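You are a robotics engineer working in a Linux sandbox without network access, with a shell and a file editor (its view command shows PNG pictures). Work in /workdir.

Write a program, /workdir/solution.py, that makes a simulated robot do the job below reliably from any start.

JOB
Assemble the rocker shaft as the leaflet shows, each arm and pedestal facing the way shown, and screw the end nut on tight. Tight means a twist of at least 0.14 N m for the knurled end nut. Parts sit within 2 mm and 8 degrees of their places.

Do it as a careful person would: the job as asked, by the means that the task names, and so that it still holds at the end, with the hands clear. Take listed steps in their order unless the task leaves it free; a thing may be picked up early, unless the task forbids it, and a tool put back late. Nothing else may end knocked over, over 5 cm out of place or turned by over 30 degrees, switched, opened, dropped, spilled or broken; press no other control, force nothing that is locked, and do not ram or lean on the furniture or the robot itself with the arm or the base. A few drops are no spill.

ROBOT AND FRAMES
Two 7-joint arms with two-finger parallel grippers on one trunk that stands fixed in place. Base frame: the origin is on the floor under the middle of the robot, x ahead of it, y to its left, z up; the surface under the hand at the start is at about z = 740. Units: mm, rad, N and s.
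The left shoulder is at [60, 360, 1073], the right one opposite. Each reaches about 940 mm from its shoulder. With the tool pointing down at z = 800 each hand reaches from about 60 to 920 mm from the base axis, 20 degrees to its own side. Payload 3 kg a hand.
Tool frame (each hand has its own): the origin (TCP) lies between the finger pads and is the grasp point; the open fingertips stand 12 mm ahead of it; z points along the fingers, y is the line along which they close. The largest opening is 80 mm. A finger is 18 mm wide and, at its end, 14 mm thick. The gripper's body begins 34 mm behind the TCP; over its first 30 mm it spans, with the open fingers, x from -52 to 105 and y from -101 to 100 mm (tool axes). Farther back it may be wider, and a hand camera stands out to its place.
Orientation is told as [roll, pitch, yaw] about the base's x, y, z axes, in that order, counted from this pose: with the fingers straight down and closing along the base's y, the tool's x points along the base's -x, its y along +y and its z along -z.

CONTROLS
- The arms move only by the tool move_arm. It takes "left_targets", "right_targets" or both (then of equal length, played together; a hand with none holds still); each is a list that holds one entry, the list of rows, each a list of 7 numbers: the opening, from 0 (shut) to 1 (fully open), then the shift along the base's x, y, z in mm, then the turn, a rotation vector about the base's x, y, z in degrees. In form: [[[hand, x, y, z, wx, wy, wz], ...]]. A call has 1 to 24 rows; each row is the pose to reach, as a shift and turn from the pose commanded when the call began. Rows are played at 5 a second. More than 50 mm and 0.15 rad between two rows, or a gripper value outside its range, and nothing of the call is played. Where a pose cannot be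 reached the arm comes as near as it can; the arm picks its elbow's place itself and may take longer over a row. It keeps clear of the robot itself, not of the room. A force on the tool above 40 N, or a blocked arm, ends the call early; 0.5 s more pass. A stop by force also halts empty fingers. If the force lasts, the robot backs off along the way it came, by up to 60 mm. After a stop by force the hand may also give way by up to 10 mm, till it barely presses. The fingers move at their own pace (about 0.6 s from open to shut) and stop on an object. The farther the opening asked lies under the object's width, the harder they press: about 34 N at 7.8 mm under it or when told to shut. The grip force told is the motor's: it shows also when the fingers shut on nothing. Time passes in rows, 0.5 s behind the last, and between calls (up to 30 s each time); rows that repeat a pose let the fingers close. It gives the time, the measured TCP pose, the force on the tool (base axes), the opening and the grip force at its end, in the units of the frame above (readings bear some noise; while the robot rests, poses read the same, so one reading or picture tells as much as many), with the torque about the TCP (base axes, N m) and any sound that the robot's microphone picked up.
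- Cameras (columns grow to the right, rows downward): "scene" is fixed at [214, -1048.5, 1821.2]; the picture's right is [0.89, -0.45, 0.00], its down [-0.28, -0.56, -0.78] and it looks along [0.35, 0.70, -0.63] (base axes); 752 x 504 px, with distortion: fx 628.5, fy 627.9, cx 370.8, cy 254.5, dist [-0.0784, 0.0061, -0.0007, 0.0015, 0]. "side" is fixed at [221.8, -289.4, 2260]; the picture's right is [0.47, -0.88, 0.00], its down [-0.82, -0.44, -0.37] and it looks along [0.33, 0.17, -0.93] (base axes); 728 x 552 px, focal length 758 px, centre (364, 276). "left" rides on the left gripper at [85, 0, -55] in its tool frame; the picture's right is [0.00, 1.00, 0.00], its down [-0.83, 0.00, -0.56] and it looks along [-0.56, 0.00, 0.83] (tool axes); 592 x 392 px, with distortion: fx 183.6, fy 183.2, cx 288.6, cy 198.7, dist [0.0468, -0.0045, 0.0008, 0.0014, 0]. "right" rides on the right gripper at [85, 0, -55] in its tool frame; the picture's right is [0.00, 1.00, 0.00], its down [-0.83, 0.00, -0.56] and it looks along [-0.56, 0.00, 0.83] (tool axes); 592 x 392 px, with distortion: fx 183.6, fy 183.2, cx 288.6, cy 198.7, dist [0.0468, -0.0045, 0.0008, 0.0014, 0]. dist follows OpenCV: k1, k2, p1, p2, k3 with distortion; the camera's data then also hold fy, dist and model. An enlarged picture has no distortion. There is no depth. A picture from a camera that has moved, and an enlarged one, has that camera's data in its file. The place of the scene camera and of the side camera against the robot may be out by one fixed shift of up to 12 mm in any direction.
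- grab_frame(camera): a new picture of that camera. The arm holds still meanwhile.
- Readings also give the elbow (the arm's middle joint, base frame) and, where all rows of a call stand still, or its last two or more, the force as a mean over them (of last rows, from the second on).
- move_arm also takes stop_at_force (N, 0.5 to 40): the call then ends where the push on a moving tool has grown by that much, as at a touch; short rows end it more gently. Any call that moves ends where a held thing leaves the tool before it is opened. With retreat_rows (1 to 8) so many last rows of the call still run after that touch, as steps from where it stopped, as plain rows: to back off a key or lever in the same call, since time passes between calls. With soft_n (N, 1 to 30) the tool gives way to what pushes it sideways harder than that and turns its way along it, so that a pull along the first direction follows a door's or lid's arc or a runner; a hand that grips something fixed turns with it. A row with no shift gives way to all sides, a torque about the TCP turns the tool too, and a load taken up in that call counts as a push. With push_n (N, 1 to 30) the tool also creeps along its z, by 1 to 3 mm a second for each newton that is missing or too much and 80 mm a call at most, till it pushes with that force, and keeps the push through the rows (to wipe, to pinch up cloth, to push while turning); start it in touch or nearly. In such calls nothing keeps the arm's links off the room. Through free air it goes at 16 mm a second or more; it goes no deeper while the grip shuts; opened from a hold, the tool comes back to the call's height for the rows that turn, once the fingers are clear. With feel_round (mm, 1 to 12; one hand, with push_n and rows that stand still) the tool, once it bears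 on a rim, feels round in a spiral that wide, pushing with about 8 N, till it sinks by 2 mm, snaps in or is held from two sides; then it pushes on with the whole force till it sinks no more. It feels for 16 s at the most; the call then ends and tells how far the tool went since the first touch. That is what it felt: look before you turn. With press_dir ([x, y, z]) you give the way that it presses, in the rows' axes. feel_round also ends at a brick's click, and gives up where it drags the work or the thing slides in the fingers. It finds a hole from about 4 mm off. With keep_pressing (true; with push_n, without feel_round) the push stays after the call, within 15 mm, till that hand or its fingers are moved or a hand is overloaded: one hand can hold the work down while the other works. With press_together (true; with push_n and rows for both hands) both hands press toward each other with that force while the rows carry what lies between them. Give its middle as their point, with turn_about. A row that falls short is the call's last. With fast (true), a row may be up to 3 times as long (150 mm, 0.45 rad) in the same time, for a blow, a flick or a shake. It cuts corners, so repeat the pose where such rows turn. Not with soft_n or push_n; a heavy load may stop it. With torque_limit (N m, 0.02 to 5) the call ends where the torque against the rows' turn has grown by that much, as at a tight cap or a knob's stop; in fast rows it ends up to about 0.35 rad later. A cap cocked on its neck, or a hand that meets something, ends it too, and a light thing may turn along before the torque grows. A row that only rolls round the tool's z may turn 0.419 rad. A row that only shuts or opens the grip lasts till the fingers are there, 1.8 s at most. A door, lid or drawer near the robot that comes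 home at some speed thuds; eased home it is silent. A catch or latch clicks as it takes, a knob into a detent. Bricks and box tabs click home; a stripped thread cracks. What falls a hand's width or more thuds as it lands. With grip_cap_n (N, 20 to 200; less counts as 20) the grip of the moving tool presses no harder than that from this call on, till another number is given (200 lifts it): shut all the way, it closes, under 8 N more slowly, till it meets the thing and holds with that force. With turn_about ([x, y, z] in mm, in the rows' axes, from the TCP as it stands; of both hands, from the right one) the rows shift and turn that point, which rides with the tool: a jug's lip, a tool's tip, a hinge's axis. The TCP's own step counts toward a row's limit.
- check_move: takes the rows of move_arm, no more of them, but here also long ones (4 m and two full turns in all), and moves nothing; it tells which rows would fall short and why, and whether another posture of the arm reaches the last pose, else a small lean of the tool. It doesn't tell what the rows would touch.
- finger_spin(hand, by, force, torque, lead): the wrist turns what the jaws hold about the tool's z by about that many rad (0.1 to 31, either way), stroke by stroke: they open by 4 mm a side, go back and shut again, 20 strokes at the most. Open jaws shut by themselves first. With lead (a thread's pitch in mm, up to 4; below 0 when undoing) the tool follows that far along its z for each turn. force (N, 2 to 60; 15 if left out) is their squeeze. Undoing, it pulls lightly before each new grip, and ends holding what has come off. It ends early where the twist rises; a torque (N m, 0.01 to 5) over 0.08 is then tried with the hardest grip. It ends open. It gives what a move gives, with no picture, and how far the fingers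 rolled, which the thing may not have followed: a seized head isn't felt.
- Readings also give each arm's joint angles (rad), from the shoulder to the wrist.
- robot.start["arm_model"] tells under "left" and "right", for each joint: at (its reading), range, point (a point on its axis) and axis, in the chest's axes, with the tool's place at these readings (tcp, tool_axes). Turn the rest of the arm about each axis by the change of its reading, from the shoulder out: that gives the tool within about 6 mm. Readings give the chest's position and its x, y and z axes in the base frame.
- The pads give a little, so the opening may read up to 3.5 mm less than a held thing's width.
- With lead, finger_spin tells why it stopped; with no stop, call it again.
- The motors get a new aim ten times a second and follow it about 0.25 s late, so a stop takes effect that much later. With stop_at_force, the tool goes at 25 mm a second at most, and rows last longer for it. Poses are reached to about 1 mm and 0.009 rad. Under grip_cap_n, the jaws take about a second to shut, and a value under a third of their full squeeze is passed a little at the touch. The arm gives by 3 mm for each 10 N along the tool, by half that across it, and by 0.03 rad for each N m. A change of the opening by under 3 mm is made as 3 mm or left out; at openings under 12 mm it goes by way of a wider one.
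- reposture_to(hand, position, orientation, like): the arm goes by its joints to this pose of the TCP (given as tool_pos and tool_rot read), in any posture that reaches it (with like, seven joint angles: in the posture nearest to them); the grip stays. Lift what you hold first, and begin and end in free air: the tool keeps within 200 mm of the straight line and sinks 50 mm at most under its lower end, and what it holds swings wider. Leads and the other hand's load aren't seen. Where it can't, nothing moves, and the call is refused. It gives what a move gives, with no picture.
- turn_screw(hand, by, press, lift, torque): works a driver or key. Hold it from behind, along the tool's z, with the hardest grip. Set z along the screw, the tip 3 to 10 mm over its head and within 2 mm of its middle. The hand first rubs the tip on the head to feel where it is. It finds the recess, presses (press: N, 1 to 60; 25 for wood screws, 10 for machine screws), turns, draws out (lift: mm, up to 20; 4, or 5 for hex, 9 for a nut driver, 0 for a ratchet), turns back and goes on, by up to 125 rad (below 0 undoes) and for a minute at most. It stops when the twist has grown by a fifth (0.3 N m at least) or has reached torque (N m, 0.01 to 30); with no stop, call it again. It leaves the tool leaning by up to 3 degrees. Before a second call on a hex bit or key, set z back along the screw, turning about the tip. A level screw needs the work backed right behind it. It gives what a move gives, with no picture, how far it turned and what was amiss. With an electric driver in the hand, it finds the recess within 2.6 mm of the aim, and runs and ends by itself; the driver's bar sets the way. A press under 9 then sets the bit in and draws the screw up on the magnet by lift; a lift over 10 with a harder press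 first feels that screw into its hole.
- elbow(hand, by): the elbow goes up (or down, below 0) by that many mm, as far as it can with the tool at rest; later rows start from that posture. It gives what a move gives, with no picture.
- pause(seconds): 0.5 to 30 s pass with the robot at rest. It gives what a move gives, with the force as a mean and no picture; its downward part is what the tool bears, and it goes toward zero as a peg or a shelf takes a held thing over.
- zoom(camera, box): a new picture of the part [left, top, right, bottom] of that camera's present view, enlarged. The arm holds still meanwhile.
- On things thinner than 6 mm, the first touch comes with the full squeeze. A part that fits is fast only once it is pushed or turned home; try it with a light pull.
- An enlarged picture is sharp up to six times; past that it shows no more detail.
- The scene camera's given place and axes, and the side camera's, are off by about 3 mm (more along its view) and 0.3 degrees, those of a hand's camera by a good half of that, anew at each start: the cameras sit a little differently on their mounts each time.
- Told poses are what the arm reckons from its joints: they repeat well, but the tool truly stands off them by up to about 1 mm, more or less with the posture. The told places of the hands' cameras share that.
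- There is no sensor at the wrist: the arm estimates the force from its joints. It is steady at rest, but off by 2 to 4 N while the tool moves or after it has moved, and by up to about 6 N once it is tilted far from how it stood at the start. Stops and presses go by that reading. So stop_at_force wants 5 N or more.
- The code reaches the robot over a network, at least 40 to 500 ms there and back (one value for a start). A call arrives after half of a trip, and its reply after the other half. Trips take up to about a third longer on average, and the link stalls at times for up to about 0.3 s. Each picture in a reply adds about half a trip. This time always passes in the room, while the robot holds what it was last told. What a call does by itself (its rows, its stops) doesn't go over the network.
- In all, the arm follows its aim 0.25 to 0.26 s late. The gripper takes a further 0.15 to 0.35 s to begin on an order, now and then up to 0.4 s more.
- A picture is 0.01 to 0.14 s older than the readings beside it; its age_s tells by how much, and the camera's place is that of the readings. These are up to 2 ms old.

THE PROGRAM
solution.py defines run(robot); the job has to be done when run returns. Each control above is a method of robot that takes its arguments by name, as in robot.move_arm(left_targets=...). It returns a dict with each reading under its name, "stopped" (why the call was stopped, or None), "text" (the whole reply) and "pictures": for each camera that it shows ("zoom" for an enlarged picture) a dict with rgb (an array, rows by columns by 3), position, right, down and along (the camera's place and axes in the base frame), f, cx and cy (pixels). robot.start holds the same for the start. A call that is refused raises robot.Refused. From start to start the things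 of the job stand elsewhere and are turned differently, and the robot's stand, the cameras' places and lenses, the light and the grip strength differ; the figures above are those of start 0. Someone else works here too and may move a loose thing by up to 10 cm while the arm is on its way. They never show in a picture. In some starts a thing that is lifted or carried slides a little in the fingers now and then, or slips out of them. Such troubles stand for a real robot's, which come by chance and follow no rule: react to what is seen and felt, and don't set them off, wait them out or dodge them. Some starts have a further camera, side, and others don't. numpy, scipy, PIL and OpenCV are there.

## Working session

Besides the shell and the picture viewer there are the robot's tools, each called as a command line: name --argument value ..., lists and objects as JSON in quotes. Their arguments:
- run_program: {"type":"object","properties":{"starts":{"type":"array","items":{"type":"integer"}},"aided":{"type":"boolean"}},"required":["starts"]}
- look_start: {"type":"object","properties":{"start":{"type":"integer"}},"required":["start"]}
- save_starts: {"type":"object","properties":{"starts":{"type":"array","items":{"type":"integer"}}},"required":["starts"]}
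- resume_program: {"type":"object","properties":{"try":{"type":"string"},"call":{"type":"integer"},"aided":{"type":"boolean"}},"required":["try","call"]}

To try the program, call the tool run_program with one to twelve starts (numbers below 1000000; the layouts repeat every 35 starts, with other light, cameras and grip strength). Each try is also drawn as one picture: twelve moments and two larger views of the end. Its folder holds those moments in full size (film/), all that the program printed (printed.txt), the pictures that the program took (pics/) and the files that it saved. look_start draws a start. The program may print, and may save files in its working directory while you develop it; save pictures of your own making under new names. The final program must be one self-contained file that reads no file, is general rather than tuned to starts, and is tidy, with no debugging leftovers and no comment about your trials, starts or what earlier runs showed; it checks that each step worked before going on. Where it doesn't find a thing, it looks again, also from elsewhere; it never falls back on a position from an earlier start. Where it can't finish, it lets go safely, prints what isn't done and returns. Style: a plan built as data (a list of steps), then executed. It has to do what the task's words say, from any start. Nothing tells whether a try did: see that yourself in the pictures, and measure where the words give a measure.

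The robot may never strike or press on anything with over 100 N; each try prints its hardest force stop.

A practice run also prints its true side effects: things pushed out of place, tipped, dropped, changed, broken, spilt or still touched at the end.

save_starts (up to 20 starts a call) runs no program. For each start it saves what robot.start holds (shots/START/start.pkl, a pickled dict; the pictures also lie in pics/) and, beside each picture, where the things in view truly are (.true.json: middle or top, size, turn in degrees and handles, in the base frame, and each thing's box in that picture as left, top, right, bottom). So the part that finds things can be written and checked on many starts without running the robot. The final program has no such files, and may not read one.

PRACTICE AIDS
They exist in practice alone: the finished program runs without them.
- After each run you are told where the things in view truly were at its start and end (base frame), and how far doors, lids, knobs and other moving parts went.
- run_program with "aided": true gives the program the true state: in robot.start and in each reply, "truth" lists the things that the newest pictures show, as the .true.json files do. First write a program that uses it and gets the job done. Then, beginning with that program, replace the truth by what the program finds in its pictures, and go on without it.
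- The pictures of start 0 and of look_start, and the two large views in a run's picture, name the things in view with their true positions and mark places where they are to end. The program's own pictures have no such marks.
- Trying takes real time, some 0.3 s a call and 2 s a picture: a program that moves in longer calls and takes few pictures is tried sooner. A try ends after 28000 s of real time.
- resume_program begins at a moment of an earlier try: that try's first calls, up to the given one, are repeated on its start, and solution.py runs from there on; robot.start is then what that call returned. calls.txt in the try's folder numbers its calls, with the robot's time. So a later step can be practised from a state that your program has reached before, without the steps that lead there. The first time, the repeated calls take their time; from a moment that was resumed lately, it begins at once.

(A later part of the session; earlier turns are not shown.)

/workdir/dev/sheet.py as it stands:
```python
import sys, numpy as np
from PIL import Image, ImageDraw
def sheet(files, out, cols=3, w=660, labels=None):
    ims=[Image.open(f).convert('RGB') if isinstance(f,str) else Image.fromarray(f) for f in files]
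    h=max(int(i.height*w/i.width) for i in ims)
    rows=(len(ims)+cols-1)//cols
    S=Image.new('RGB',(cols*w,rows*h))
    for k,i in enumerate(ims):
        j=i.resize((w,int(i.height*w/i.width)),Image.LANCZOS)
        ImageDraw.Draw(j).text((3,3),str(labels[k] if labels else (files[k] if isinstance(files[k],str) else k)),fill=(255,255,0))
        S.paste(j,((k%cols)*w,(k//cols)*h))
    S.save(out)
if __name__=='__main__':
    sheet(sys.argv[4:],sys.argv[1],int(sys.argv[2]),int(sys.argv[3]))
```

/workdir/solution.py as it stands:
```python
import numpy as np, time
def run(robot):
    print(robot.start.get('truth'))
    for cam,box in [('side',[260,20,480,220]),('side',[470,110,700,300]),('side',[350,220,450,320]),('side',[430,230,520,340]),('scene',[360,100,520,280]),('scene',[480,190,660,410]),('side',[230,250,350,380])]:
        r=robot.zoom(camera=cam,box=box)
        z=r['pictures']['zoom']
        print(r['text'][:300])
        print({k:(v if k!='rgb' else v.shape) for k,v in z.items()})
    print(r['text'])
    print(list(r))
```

View /workdir/dev/a.png

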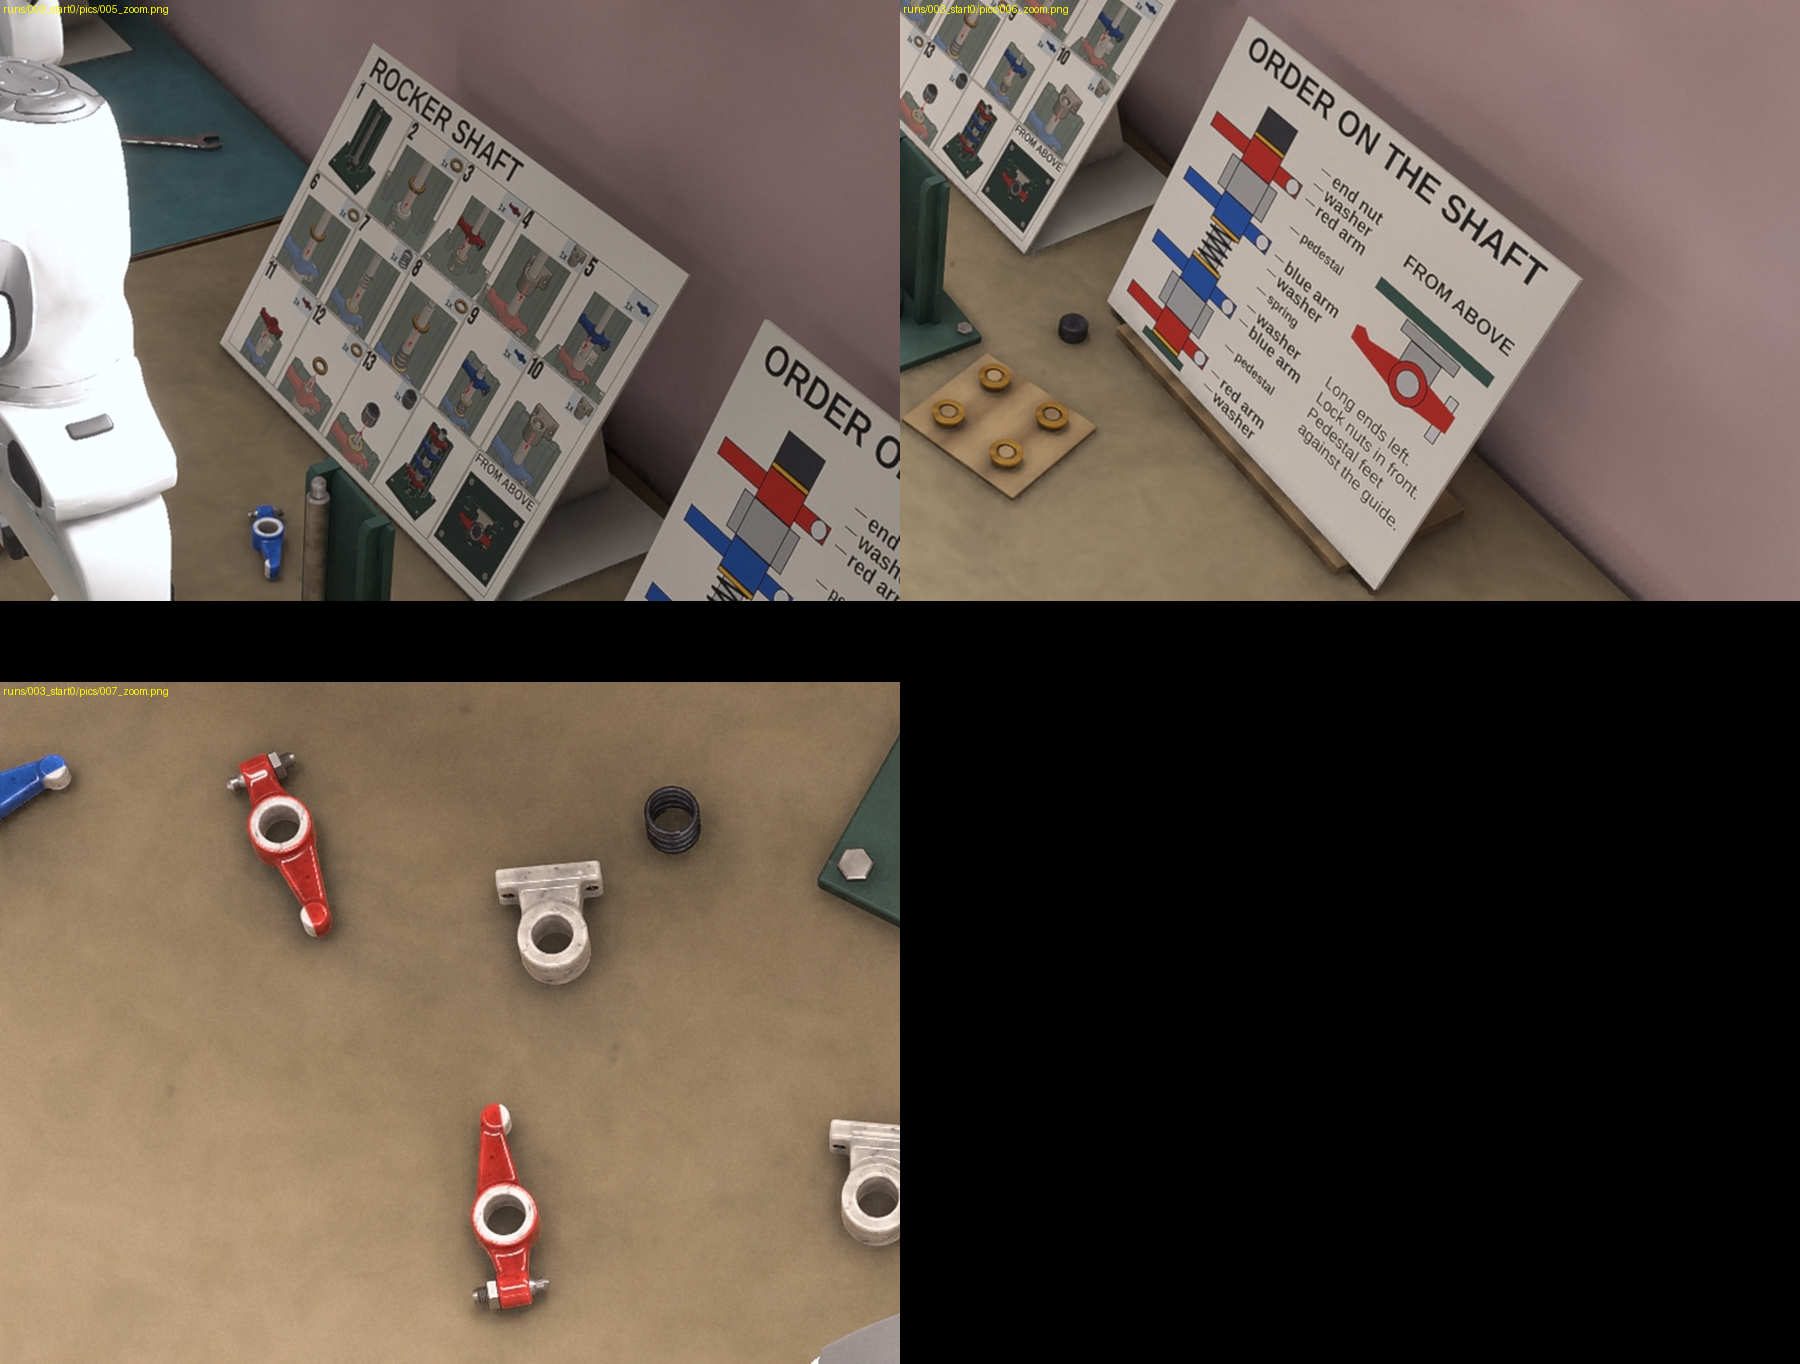

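View /workdir/dev/b.png

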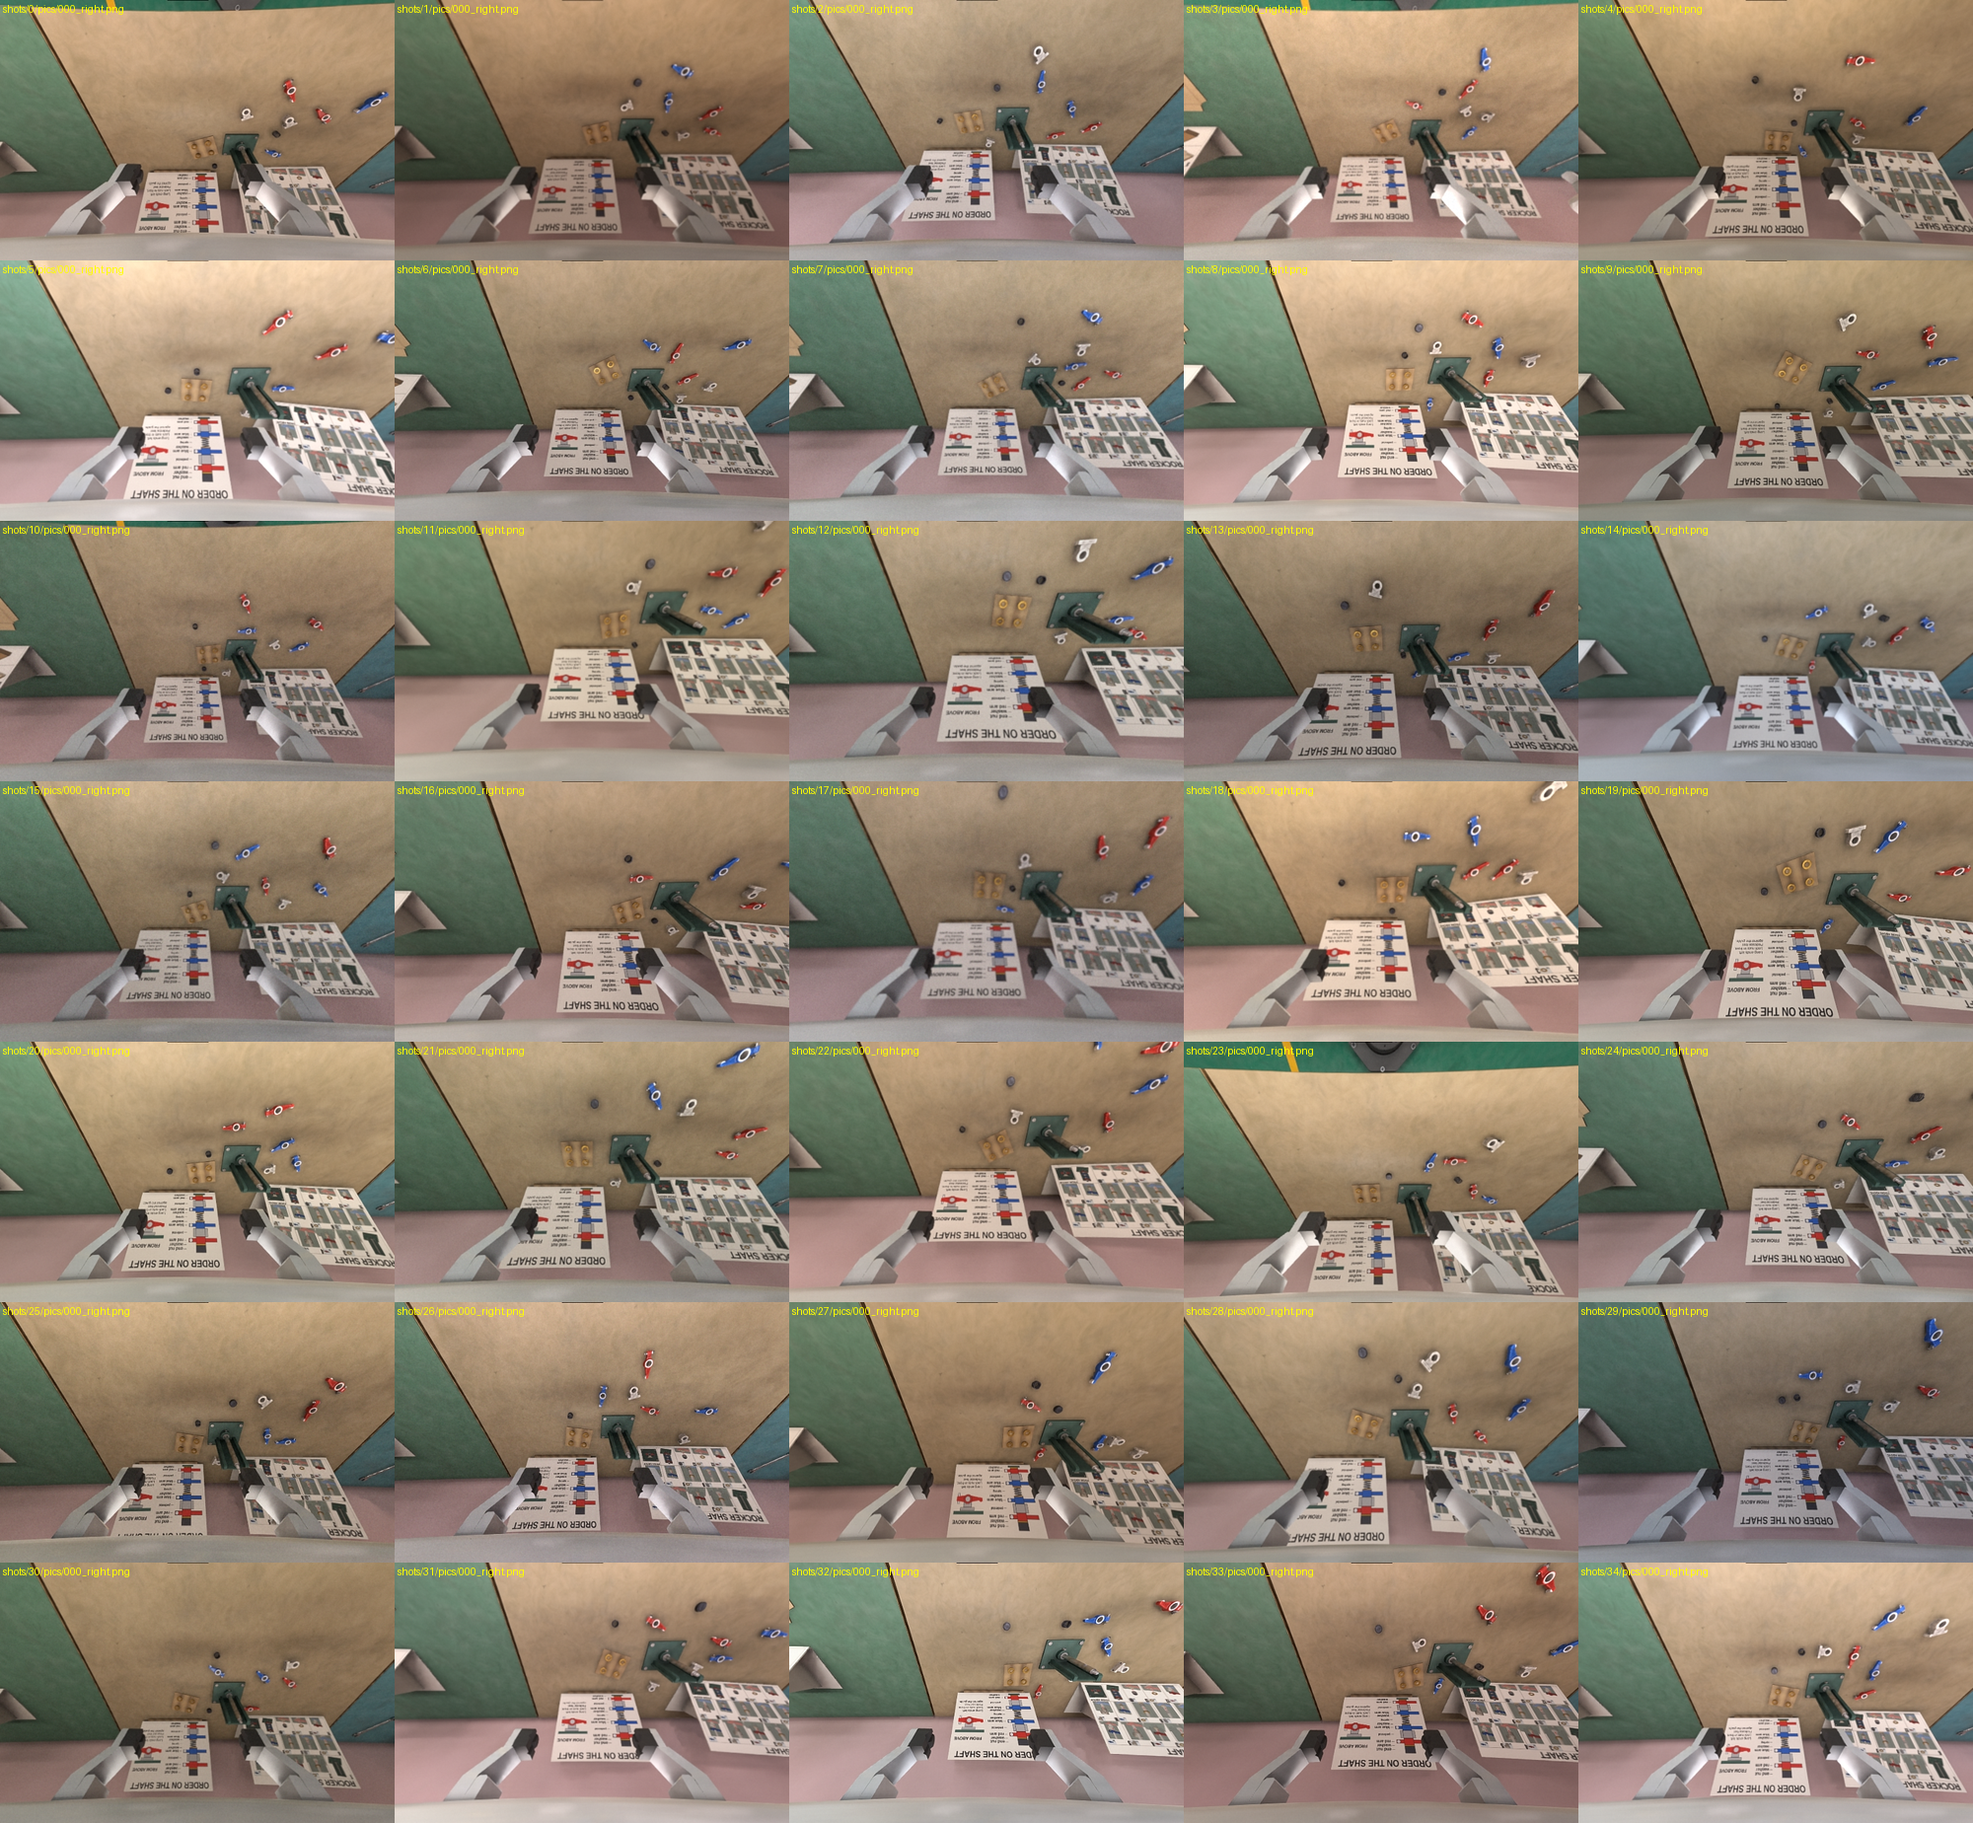

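```bash
cd /workdir; cat > dev/base.py <<'E'
import numpy as np, time, pickle, cv2
from scipy.spatial.transform import Rotation as Rot
DOWN=np.diag([-1.,1,-1])
def rot_of(rpy): return Rot.from_euler('xyz',rpy).as_matrix()@DOWN
def pose(yaw=0,pitch=0,roll=0): return Rot.from_euler('xyz',[roll,pitch,yaw],degrees=True).as_matrix()@DOWN
class Bot:
    def __init__(s,robot):
        s.r=robot; s.last=robot.start; s.grip={'left':1,'right':1}
    def pos(s,h): return np.array(s.last[h+'_tool_pos'])
    def rot(s,h): return rot_of(s.last[h+'_tool_rot'])
    def go(s,h,p=None,R=None,g=None,step=45,hold=0,**kw):
        p0,R0=s.pos(h),s.rot(h)
        p=p0 if p is None else np.array(p,float); R=R0 if R is None else R
        if g is not None: s.grip[h]=g
        w=Rot.from_matrix(R@R0.T).as_rotvec()
        n=max(1,int(np.ceil(max(np.linalg.norm(p-p0)/step,np.linalg.norm(w)/0.14))))
        k=min(n,24-hold)
        rows=[[s.grip[h],*((p-p0)*(i+1)/n),*np.degrees(w*(i+1)/n)] for i in range(k)]
        rows+= [rows[-1]]*hold
        rows=[[float(x) for x in r] for r in rows]
        t=time.time()
        s.last=s.r.move_arm(**{h+'_targets':[rows]},**kw)
        print('go',h,np.round(p,1),'->',s.pos(h),np.round(np.degrees(s.last[h+'_tool_rot']),1),'F',s.last[h+'_force'],'w',s.last[h+'_gripper_width'],s.last[h+'_grip_force'],s.last['stopped'],list(s.last.get('pictures',{})),'t',s.last['t'],'real %.1f'%(time.time()-t))
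        if k<n and not s.last['stopped']: return s.go(h,p,R,None,step,hold,**kw)
        return s.last
    def zoom_at(s,cam,P,half,pic=None):
        pic=pic or s.last['pictures'].get(cam) or s.r.grab_frame(camera=cam)['pictures'][cam]
        u,v=project(pic,np.array([P],float))[0]
        H,W=pic['rgb'].shape[:2]
        hx=half*W/H
        u=np.clip(u,hx,W-hx); v=np.clip(v,half,H-half)
        t=time.time()
        z=s.r.zoom(camera=cam,box=[int(u-hx),int(v-half),int(u+hx),int(v+half)])['pictures']['zoom']
        print('zoom',cam,'real %.1f'%(time.time()-t))
        return z
def project(pic,P):
    d=np.asarray(P,float)-pic['position']
    x=d@pic['right']/(d@pic['along']); y=d@pic['down']/(d@pic['along'])
    if 'dist' in pic:
        k1,k2,p1,p2,k3=pic['dist']; r2=x*x+y*y; k=1+k1*r2+k2*r2*r2+k3*r2**3
        x,y=x*k+2*p1*x*y+p2*(r2+2*x*x), y*k+p1*(r2+2*y*y)+2*p2*x*y
    return np.stack([pic['f']*x+pic['cx'],pic.get('fy',pic['f'])*y+pic['cy']],-1)
E
cat > dev/e1.py <<'E'
def run(robot):
    b=Bot(robot); S=robot.start['pictures']
    sh=np.array([772,-62,830.])
    r=b.go('left',[500,450,1150],pose(0))
    print(r['text'])
    r=b.go('right',[660,-62,1000],pose(0),hold=1)
    print(r['text'])
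    b.zoom_at('right',sh,60)
    b.zoom_at('right',sh+[0,0,90],33)
    b.zoom_at('scene',b.pos('right')+[0,0,70],70,S['scene'])
    b.go('right',[660,-62,930],pose(0,-30),hold=1)
    b.zoom_at('right',sh,100)
    b.zoom_at('right',sh+[0,0,90],33)
    b.zoom_at('right',sh+[0,0,-60],40)
    b.go('right',[720,-220,980],pose(70,0),hold=1)
    b.zoom_at('right',sh,80)
    b.zoom_at('right',sh+[0,0,90],33)
    b.zoom_at('scene',b.pos('right')+[0,0,70],70,S['scene'])
    b.go('right',[800,-62,1030],pose(0,0),hold=1)
    b.zoom_at('right',sh,60)
    b.go('right',[500,-400,1100],pose(0,0),hold=1)
    b.zoom_at('scene',sh,50,S['scene'])
    b.go('left',[740,130,1000],pose(-75,0),hold=1)
    b.zoom_at('left',sh,70)
    b.zoom_at('left',sh+[0,0,90],33)
    b.zoom_at('scene',b.pos('left')+[0,0,70],70,S['scene'])
    print(robot.check_move(left_targets=[[[1,0,0,0,0,0,-120]]])['text'])
E
cat dev/base.py dev/e1.py > solution.py
```

```text
(no output)
```

run_program --starts '[0]' --aided true

```text
start 0: the program ran to its end; ended at 35 s after 32 calls; force stops 0; side effects: none; picture: runs/004_start0/film.png
truly, at the start (base frame, mm): shaft washer middle [834.0, -264.0, 756.0], turned -80.0 degrees; red rocker arm middle [630.0, 185.0, 749.0], turned 54.0 degrees; shaft pedestal middle [648.0, 74.0, 751.0], turned -56.0 degrees; blue rocker arm middle [583.0, 309.0, 749.0], turned 149.0 degrees; shaft washer middle [814.0, -203.0, 756.0], turned -69.0 degrees; spacer spring middle [710.0, 53.0, 752.0], turned 49.0 degrees; shaft washer middle [777.0, -282.0, 756.0], turned -72.0 degrees; blue rocker arm middle [821.0, 79.0, 749.0], turned 70.0 degrees; shaft pedestal middle [613.0, -93.0, 751.0], turned -67.0 degrees; red rocker arm middle [536.0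, 35.0, 749.0], turned -141.0 degrees; shaft washer middle [757.0, -222.0, 756.0], turned -78.0 degrees; knurled end nut middle [914.0, -177.0, 749.0], turned 140.0 degrees
truly, at the end (base frame, mm): shaft washer middle [834.0, -264.0, 756.0], turned -80.0 degrees; red rocker arm middle [630.0, 185.0, 749.0], turned 54.0 degrees; shaft pedestal middle [648.0, 74.0, 751.0], turned -56.0 degrees; blue rocker arm middle [583.0, 309.0, 749.0], turned 149.0 degrees; shaft washer middle [814.0, -203.0, 756.0], turned -69.0 degrees; spacer spring middle [710.0, 53.0, 752.0], turned 49.0 degrees; shaft washer middle [777.0, -282.0, 756.0], turned -72.0 degrees; blue rocker arm middle [821.0, 79.0, 749.0], turned 70.0 degrees; shaft pedestal middle [613.0, -93.0, 751.0], turned -67.0 degrees; red rocker arm middle [536.0, 35.0, 749.0], turned -141.0 degrees; shaft washer middle [757.0, -222.0, 756.0], turned -78.0 degrees; knurled end nut middle [914.0, -177.0, 749.0], turned 140.0 degrees; leaflet middle [1017.0, 146.0, 873.0], turned -87.0 degrees
orce: [2.3, 0.3, -0.4]
left_wrist_torque: [0.07, 0.23, 0.09]
left_gripper_width: 80.0
left_grip_force: 0.0
left_joint angles: [0.014, -0.353, -0.192, 2.232, -0.066, 1.255, -0.147]
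left_elbow: [26.9, 376.1, 1398.1]
right_tool_pos: [494.7, -291.5, 1116.0]
right_tool_rot: [0.0, 0.0, 0.0]
right_force: [0.5, -0.9, -0.7]
right_wrist_torque: [0.1, 0.03, 0.05]
right_gripper_width: 80.0
right_grip_force: 0.1
right_joint angles: [0.07, -0.36, 0.079, 2.332, 0.03, 1.169, 0.131]
right_elbow: [26.0, -356.0, 1398.0]
left joints allow a turn about the tool's z of: [4.363, -2.269]
chest position: [0.1, -0.2, 1073.0]
chest axes: [[1.0, 0.0001, -0.0002], [-0.0001, 1.0, 0.0002], [0.0002, -0.0002, 1.0]]
go right [ 660.  -62. 1000.] -> [659.8 -61.5 999.7] [0. 0. 0.] F [0.2, 0.2, 0.6] w 80.0 0.1 None [] t 5.0 real 1.2
t: 5.0
left_tool_pos: [500.0, 450.3, 1149.8]
left_tool_rot: [0.0, 0.002, 0.0]
left_force: [1.8, 2.4, -0.2]
left_wrist_torque: [-0.11, 0.12, 0.02]
left_gripper_width: 80.0
left_grip_force: 0.1
left_joint angles: [0.014, -0.353, -0.19, 2.232, -0.068, 1.257, -0.143]
left_elbow: [26.9, 376.1, 1398.1]
right_tool_pos: [659.8, -61.5, 999.7]
right_tool_rot: [0.0, 0.0, 0.0]
right_force: [0.2, 0.2, 0.6]
right_wrist_torque: [-0.03, -0.02, -0.29]
right_gripper_width: 80.0
right_grip_force: 0.1
right_joint angles: [0.26, 0.443, 0.237, 1.655, -0.117, 1.058, 0.531]
right_elbow: [255.9, -288.1, 1324.1]
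right joints allow a turn about the tool's z of: [1.571, -4.538]
chest position: [-0.1, -0.0, 1073.0]
chest axes: [[1.0, 0.0001, 0.0], [-0.0001, 1.0, 0.0], [0.0, 0.0, 1.0]]
zoom right real 0.7
zoom right real 0.5
zoom scene real 1.0
go right [660. -62. 930.] -> [659.9 -61.7 930.2] [ -0.2 -30.1   0.1] F [-0.1, -0.6, 2.3] w 80.0 0.1 None [] t 9.9 real 0.9
zoom right real 0.6
zoom right real 0.5
zoom right real 0.5
go right [ 720. -220.  980.] -> [ 720.1 -220.9  979.7] [ 0.3 -0.1 70. ] F [-0.2, 0.2, 0.2] w 80.0 0.1 None [] t 16.6 real 1.5
zoom right real 0.5
zoom right real 0.5
zoom scene real 0.8
go right [ 800.  -62. 1030.] -> [ 794.3  -71.9 1027.2] [-0.1  0.   4.1] F [-0.3, 0.5, -0.1] w 80.0 0.1 None [] t 22.7 real 1.4
zoom right real 0.6
go right [ 500. -400. 1100.] -> [ 499.8 -400.5 1100.4] [0.  0.  0.1] F [0.1, -0.3, 0.7] w 80.0 0.2 None [] t 27.5 real 1.5
zoom scene real 0.7
go left [ 740.  130. 1000.] -> [ 739.8  130.5 1000. ] [ -0.1  -0.3 -75. ] F [1.0, 2.3, 0.7] w 80.0 0.0 None [] t 31.4 real 1.5
zoom left real 0.6
zoom left real 0.8
zoom scene real 0.9
every row is in reach
```

```bash
cd /workdir; d=$(ls -d runs/* | tail -1); cat $d/printed.txt; ls $d/pics/*.png
```

```text
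go left [ 500.  450. 1150.] -> [ 500.3  450.4 1149.8] [-0.2  0.   0. ] F [2.3, 0.3, -0.4] w 80.0 0.0 None [] t 2.3 real 1.0
t: 2.3
left_tool_pos: [500.3, 450.4, 1149.8]
left_tool_rot: [-0.004, 0.0, 0.0]
left_force: [2.3, 0.3, -0.4]
left_wrist_torque: [0.07, 0.23, 0.09]
left_gripper_width: 80.0
left_grip_force: 0.0
left_joint angles: [0.014, -0.353, -0.192, 2.232, -0.066, 1.255, -0.147]
left_elbow: [26.9, 376.1, 1398.1]
right_tool_pos: [494.7, -291.5, 1116.0]
right_tool_rot: [0.0, 0.0, 0.0]
right_force: [0.5, -0.9, -0.7]
right_wrist_torque: [0.1, 0.03, 0.05]
right_gripper_width: 80.0
right_grip_force: 0.1
right_joint angles: [0.07, -0.36, 0.079, 2.332, 0.03, 1.169, 0.131]
right_elbow: [26.0, -356.0, 1398.0]
left joints allow a turn about the tool's z of: [4.363, -2.269]
chest position: [0.1, -0.2, 1073.0]
chest axes: [[1.0, 0.0001, -0.0002], [-0.0001, 1.0, 0.0002], [0.0002, -0.0002, 1.0]]
go right [ 660.  -62. 1000.] -> [659.8 -61.5 999.7] [0. 0. 0.] F [0.2, 0.2, 0.6] w 80.0 0.1 None [] t 5.0 real 1.2
t: 5.0
left_tool_pos: [500.0, 450.3, 1149.8]
left_tool_rot: [0.0, 0.002, 0.0]
left_force: [1.8, 2.4, -0.2]
left_wrist_torque: [-0.11, 0.12, 0.02]
left_gripper_width: 80.0
left_grip_force: 0.1
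left_joint angles: [0.014, -0.353, -0.19, 2.232, -0.068, 1.257, -0.143]
left_elbow: [26.9, 376.1, 1398.1]
right_tool_pos: [659.8, -61.5, 999.7]
right_tool_rot: [0.0, 0.0, 0.0]
right_force: [0.2, 0.2, 0.6]
right_wrist_torque: [-0.03, -0.02, -0.29]
right_gripper_width: 80.0
right_grip_force: 0.1
right_joint angles: [0.26, 0.443, 0.237, 1.655, -0.117, 1.058, 0.531]
right_elbow: [255.9, -288.1, 1324.1]
right joints allow a turn about the tool's z of: [1.571, -4.538]
chest position: [-0.1, -0.0, 1073.0]
chest axes: [[1.0, 0.0001, 0.0], [-0.0001, 1.0, 0.0], [0.0, 0.0, 1.0]]
zoom right real 0.7
zoom right real 0.5
zoom scene real 1.0
go right [660. -62. 930.] -> [659.9 -61.7 930.2] [ -0.2 -30.1   0.1] F [-0.1, -0.6, 2.3] w 80.0 0.1 None [] t 9.9 real 0.9
zoom right real 0.6
zoom right real 0.5
zoom right real 0.5
go right [ 720. -220.  980.] -> [ 720.1 -220.9  979.7] [ 0.3 -0.1 70. ] F [-0.2, 0.2, 0.2] w 80.0 0.1 None [] t 16.6 real 1.5
zoom right real 0.5
zoom right real 0.5
zoom scene real 0.8
go right [ 800.  -62. 1030.] -> [ 794.3  -71.9 1027.2] [-0.1  0.   4.1] F [-0.3, 0.5, -0.1] w 80.0 0.1 None [] t 22.7 real 1.4
zoom right real 0.6
go right [ 500. -400. 1100.] -> [ 499.8 -400.5 1100.4] [0.  0.  0.1] F [0.1, -0.3, 0.7] w 80.0 0.2 None [] t 27.5 real 1.5
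zoom scene real 0.7
go left [ 740.  130. 1000.] -> [ 739.8  130.5 1000. ] [ -0.1  -0.3 -75. ] F [1.0, 2.3, 0.7] w 80.0 0.0 None [] t 31.4 real 1.5
zoom left real 0.6
zoom left real 0.8
zoom scene real 0.9
every row is in reach
runs/004_start0/pics/000_left.png
runs/004_start0/pics/000_right.png
runs/004_start0/pics/000_scene.png
runs/004_start0/pics/000_side.png
runs/004_start0/pics/003_right.png
runs/004_start0/pics/005_zoom.png
runs/004_start0/pics/006_right.png
runs/004_start0/pics/007_zoom.png
runs/004_start0/pics/008_zoom.png
runs/004_start0/pics/010_right.png
runs/004_start0/pics/011_zoom.png
runs/004_start0/pics/013_right.png
runs/004_start0/pics/014_zoom.png
runs/004_start0/pics/015_right.png
runs/004_start0/pics/016_zoom.png
runs/004_start0/pics/019_right.png
runs/004_start0/pics/020_zoom.png
runs/004_start0/pics/021_right.png
runs/004_start0/pics/022_zoom.png
runs/004_start0/pics/023_zoom.png
runs/004_start0/pics/026_right.png
runs/004_start0/pics/027_zoom.png
runs/004_start0/pics/029_zoom.png
runs/004_start0/pics/032_left.png
runs/004_start0/pics/033_zoom.png
runs/004_start0/pics/034_left.png
runs/004_start0/pics/036_zoom.png
runs/004_start0/pics/037_zoom.png
```

```bash
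cd /workdir; d=runs/004_start0/pics; python3 dev/sheet.py dev/a.png 3 660 $d/0{05,07,11,14,16,20,22,27,33,36}_zoom.png $d/003_right.png $d/026_right.png; python3 dev/sheet.py dev/b.png 2 900 $d/0{08,23,29,37}_zoom.png
```

```text
(no output)
```

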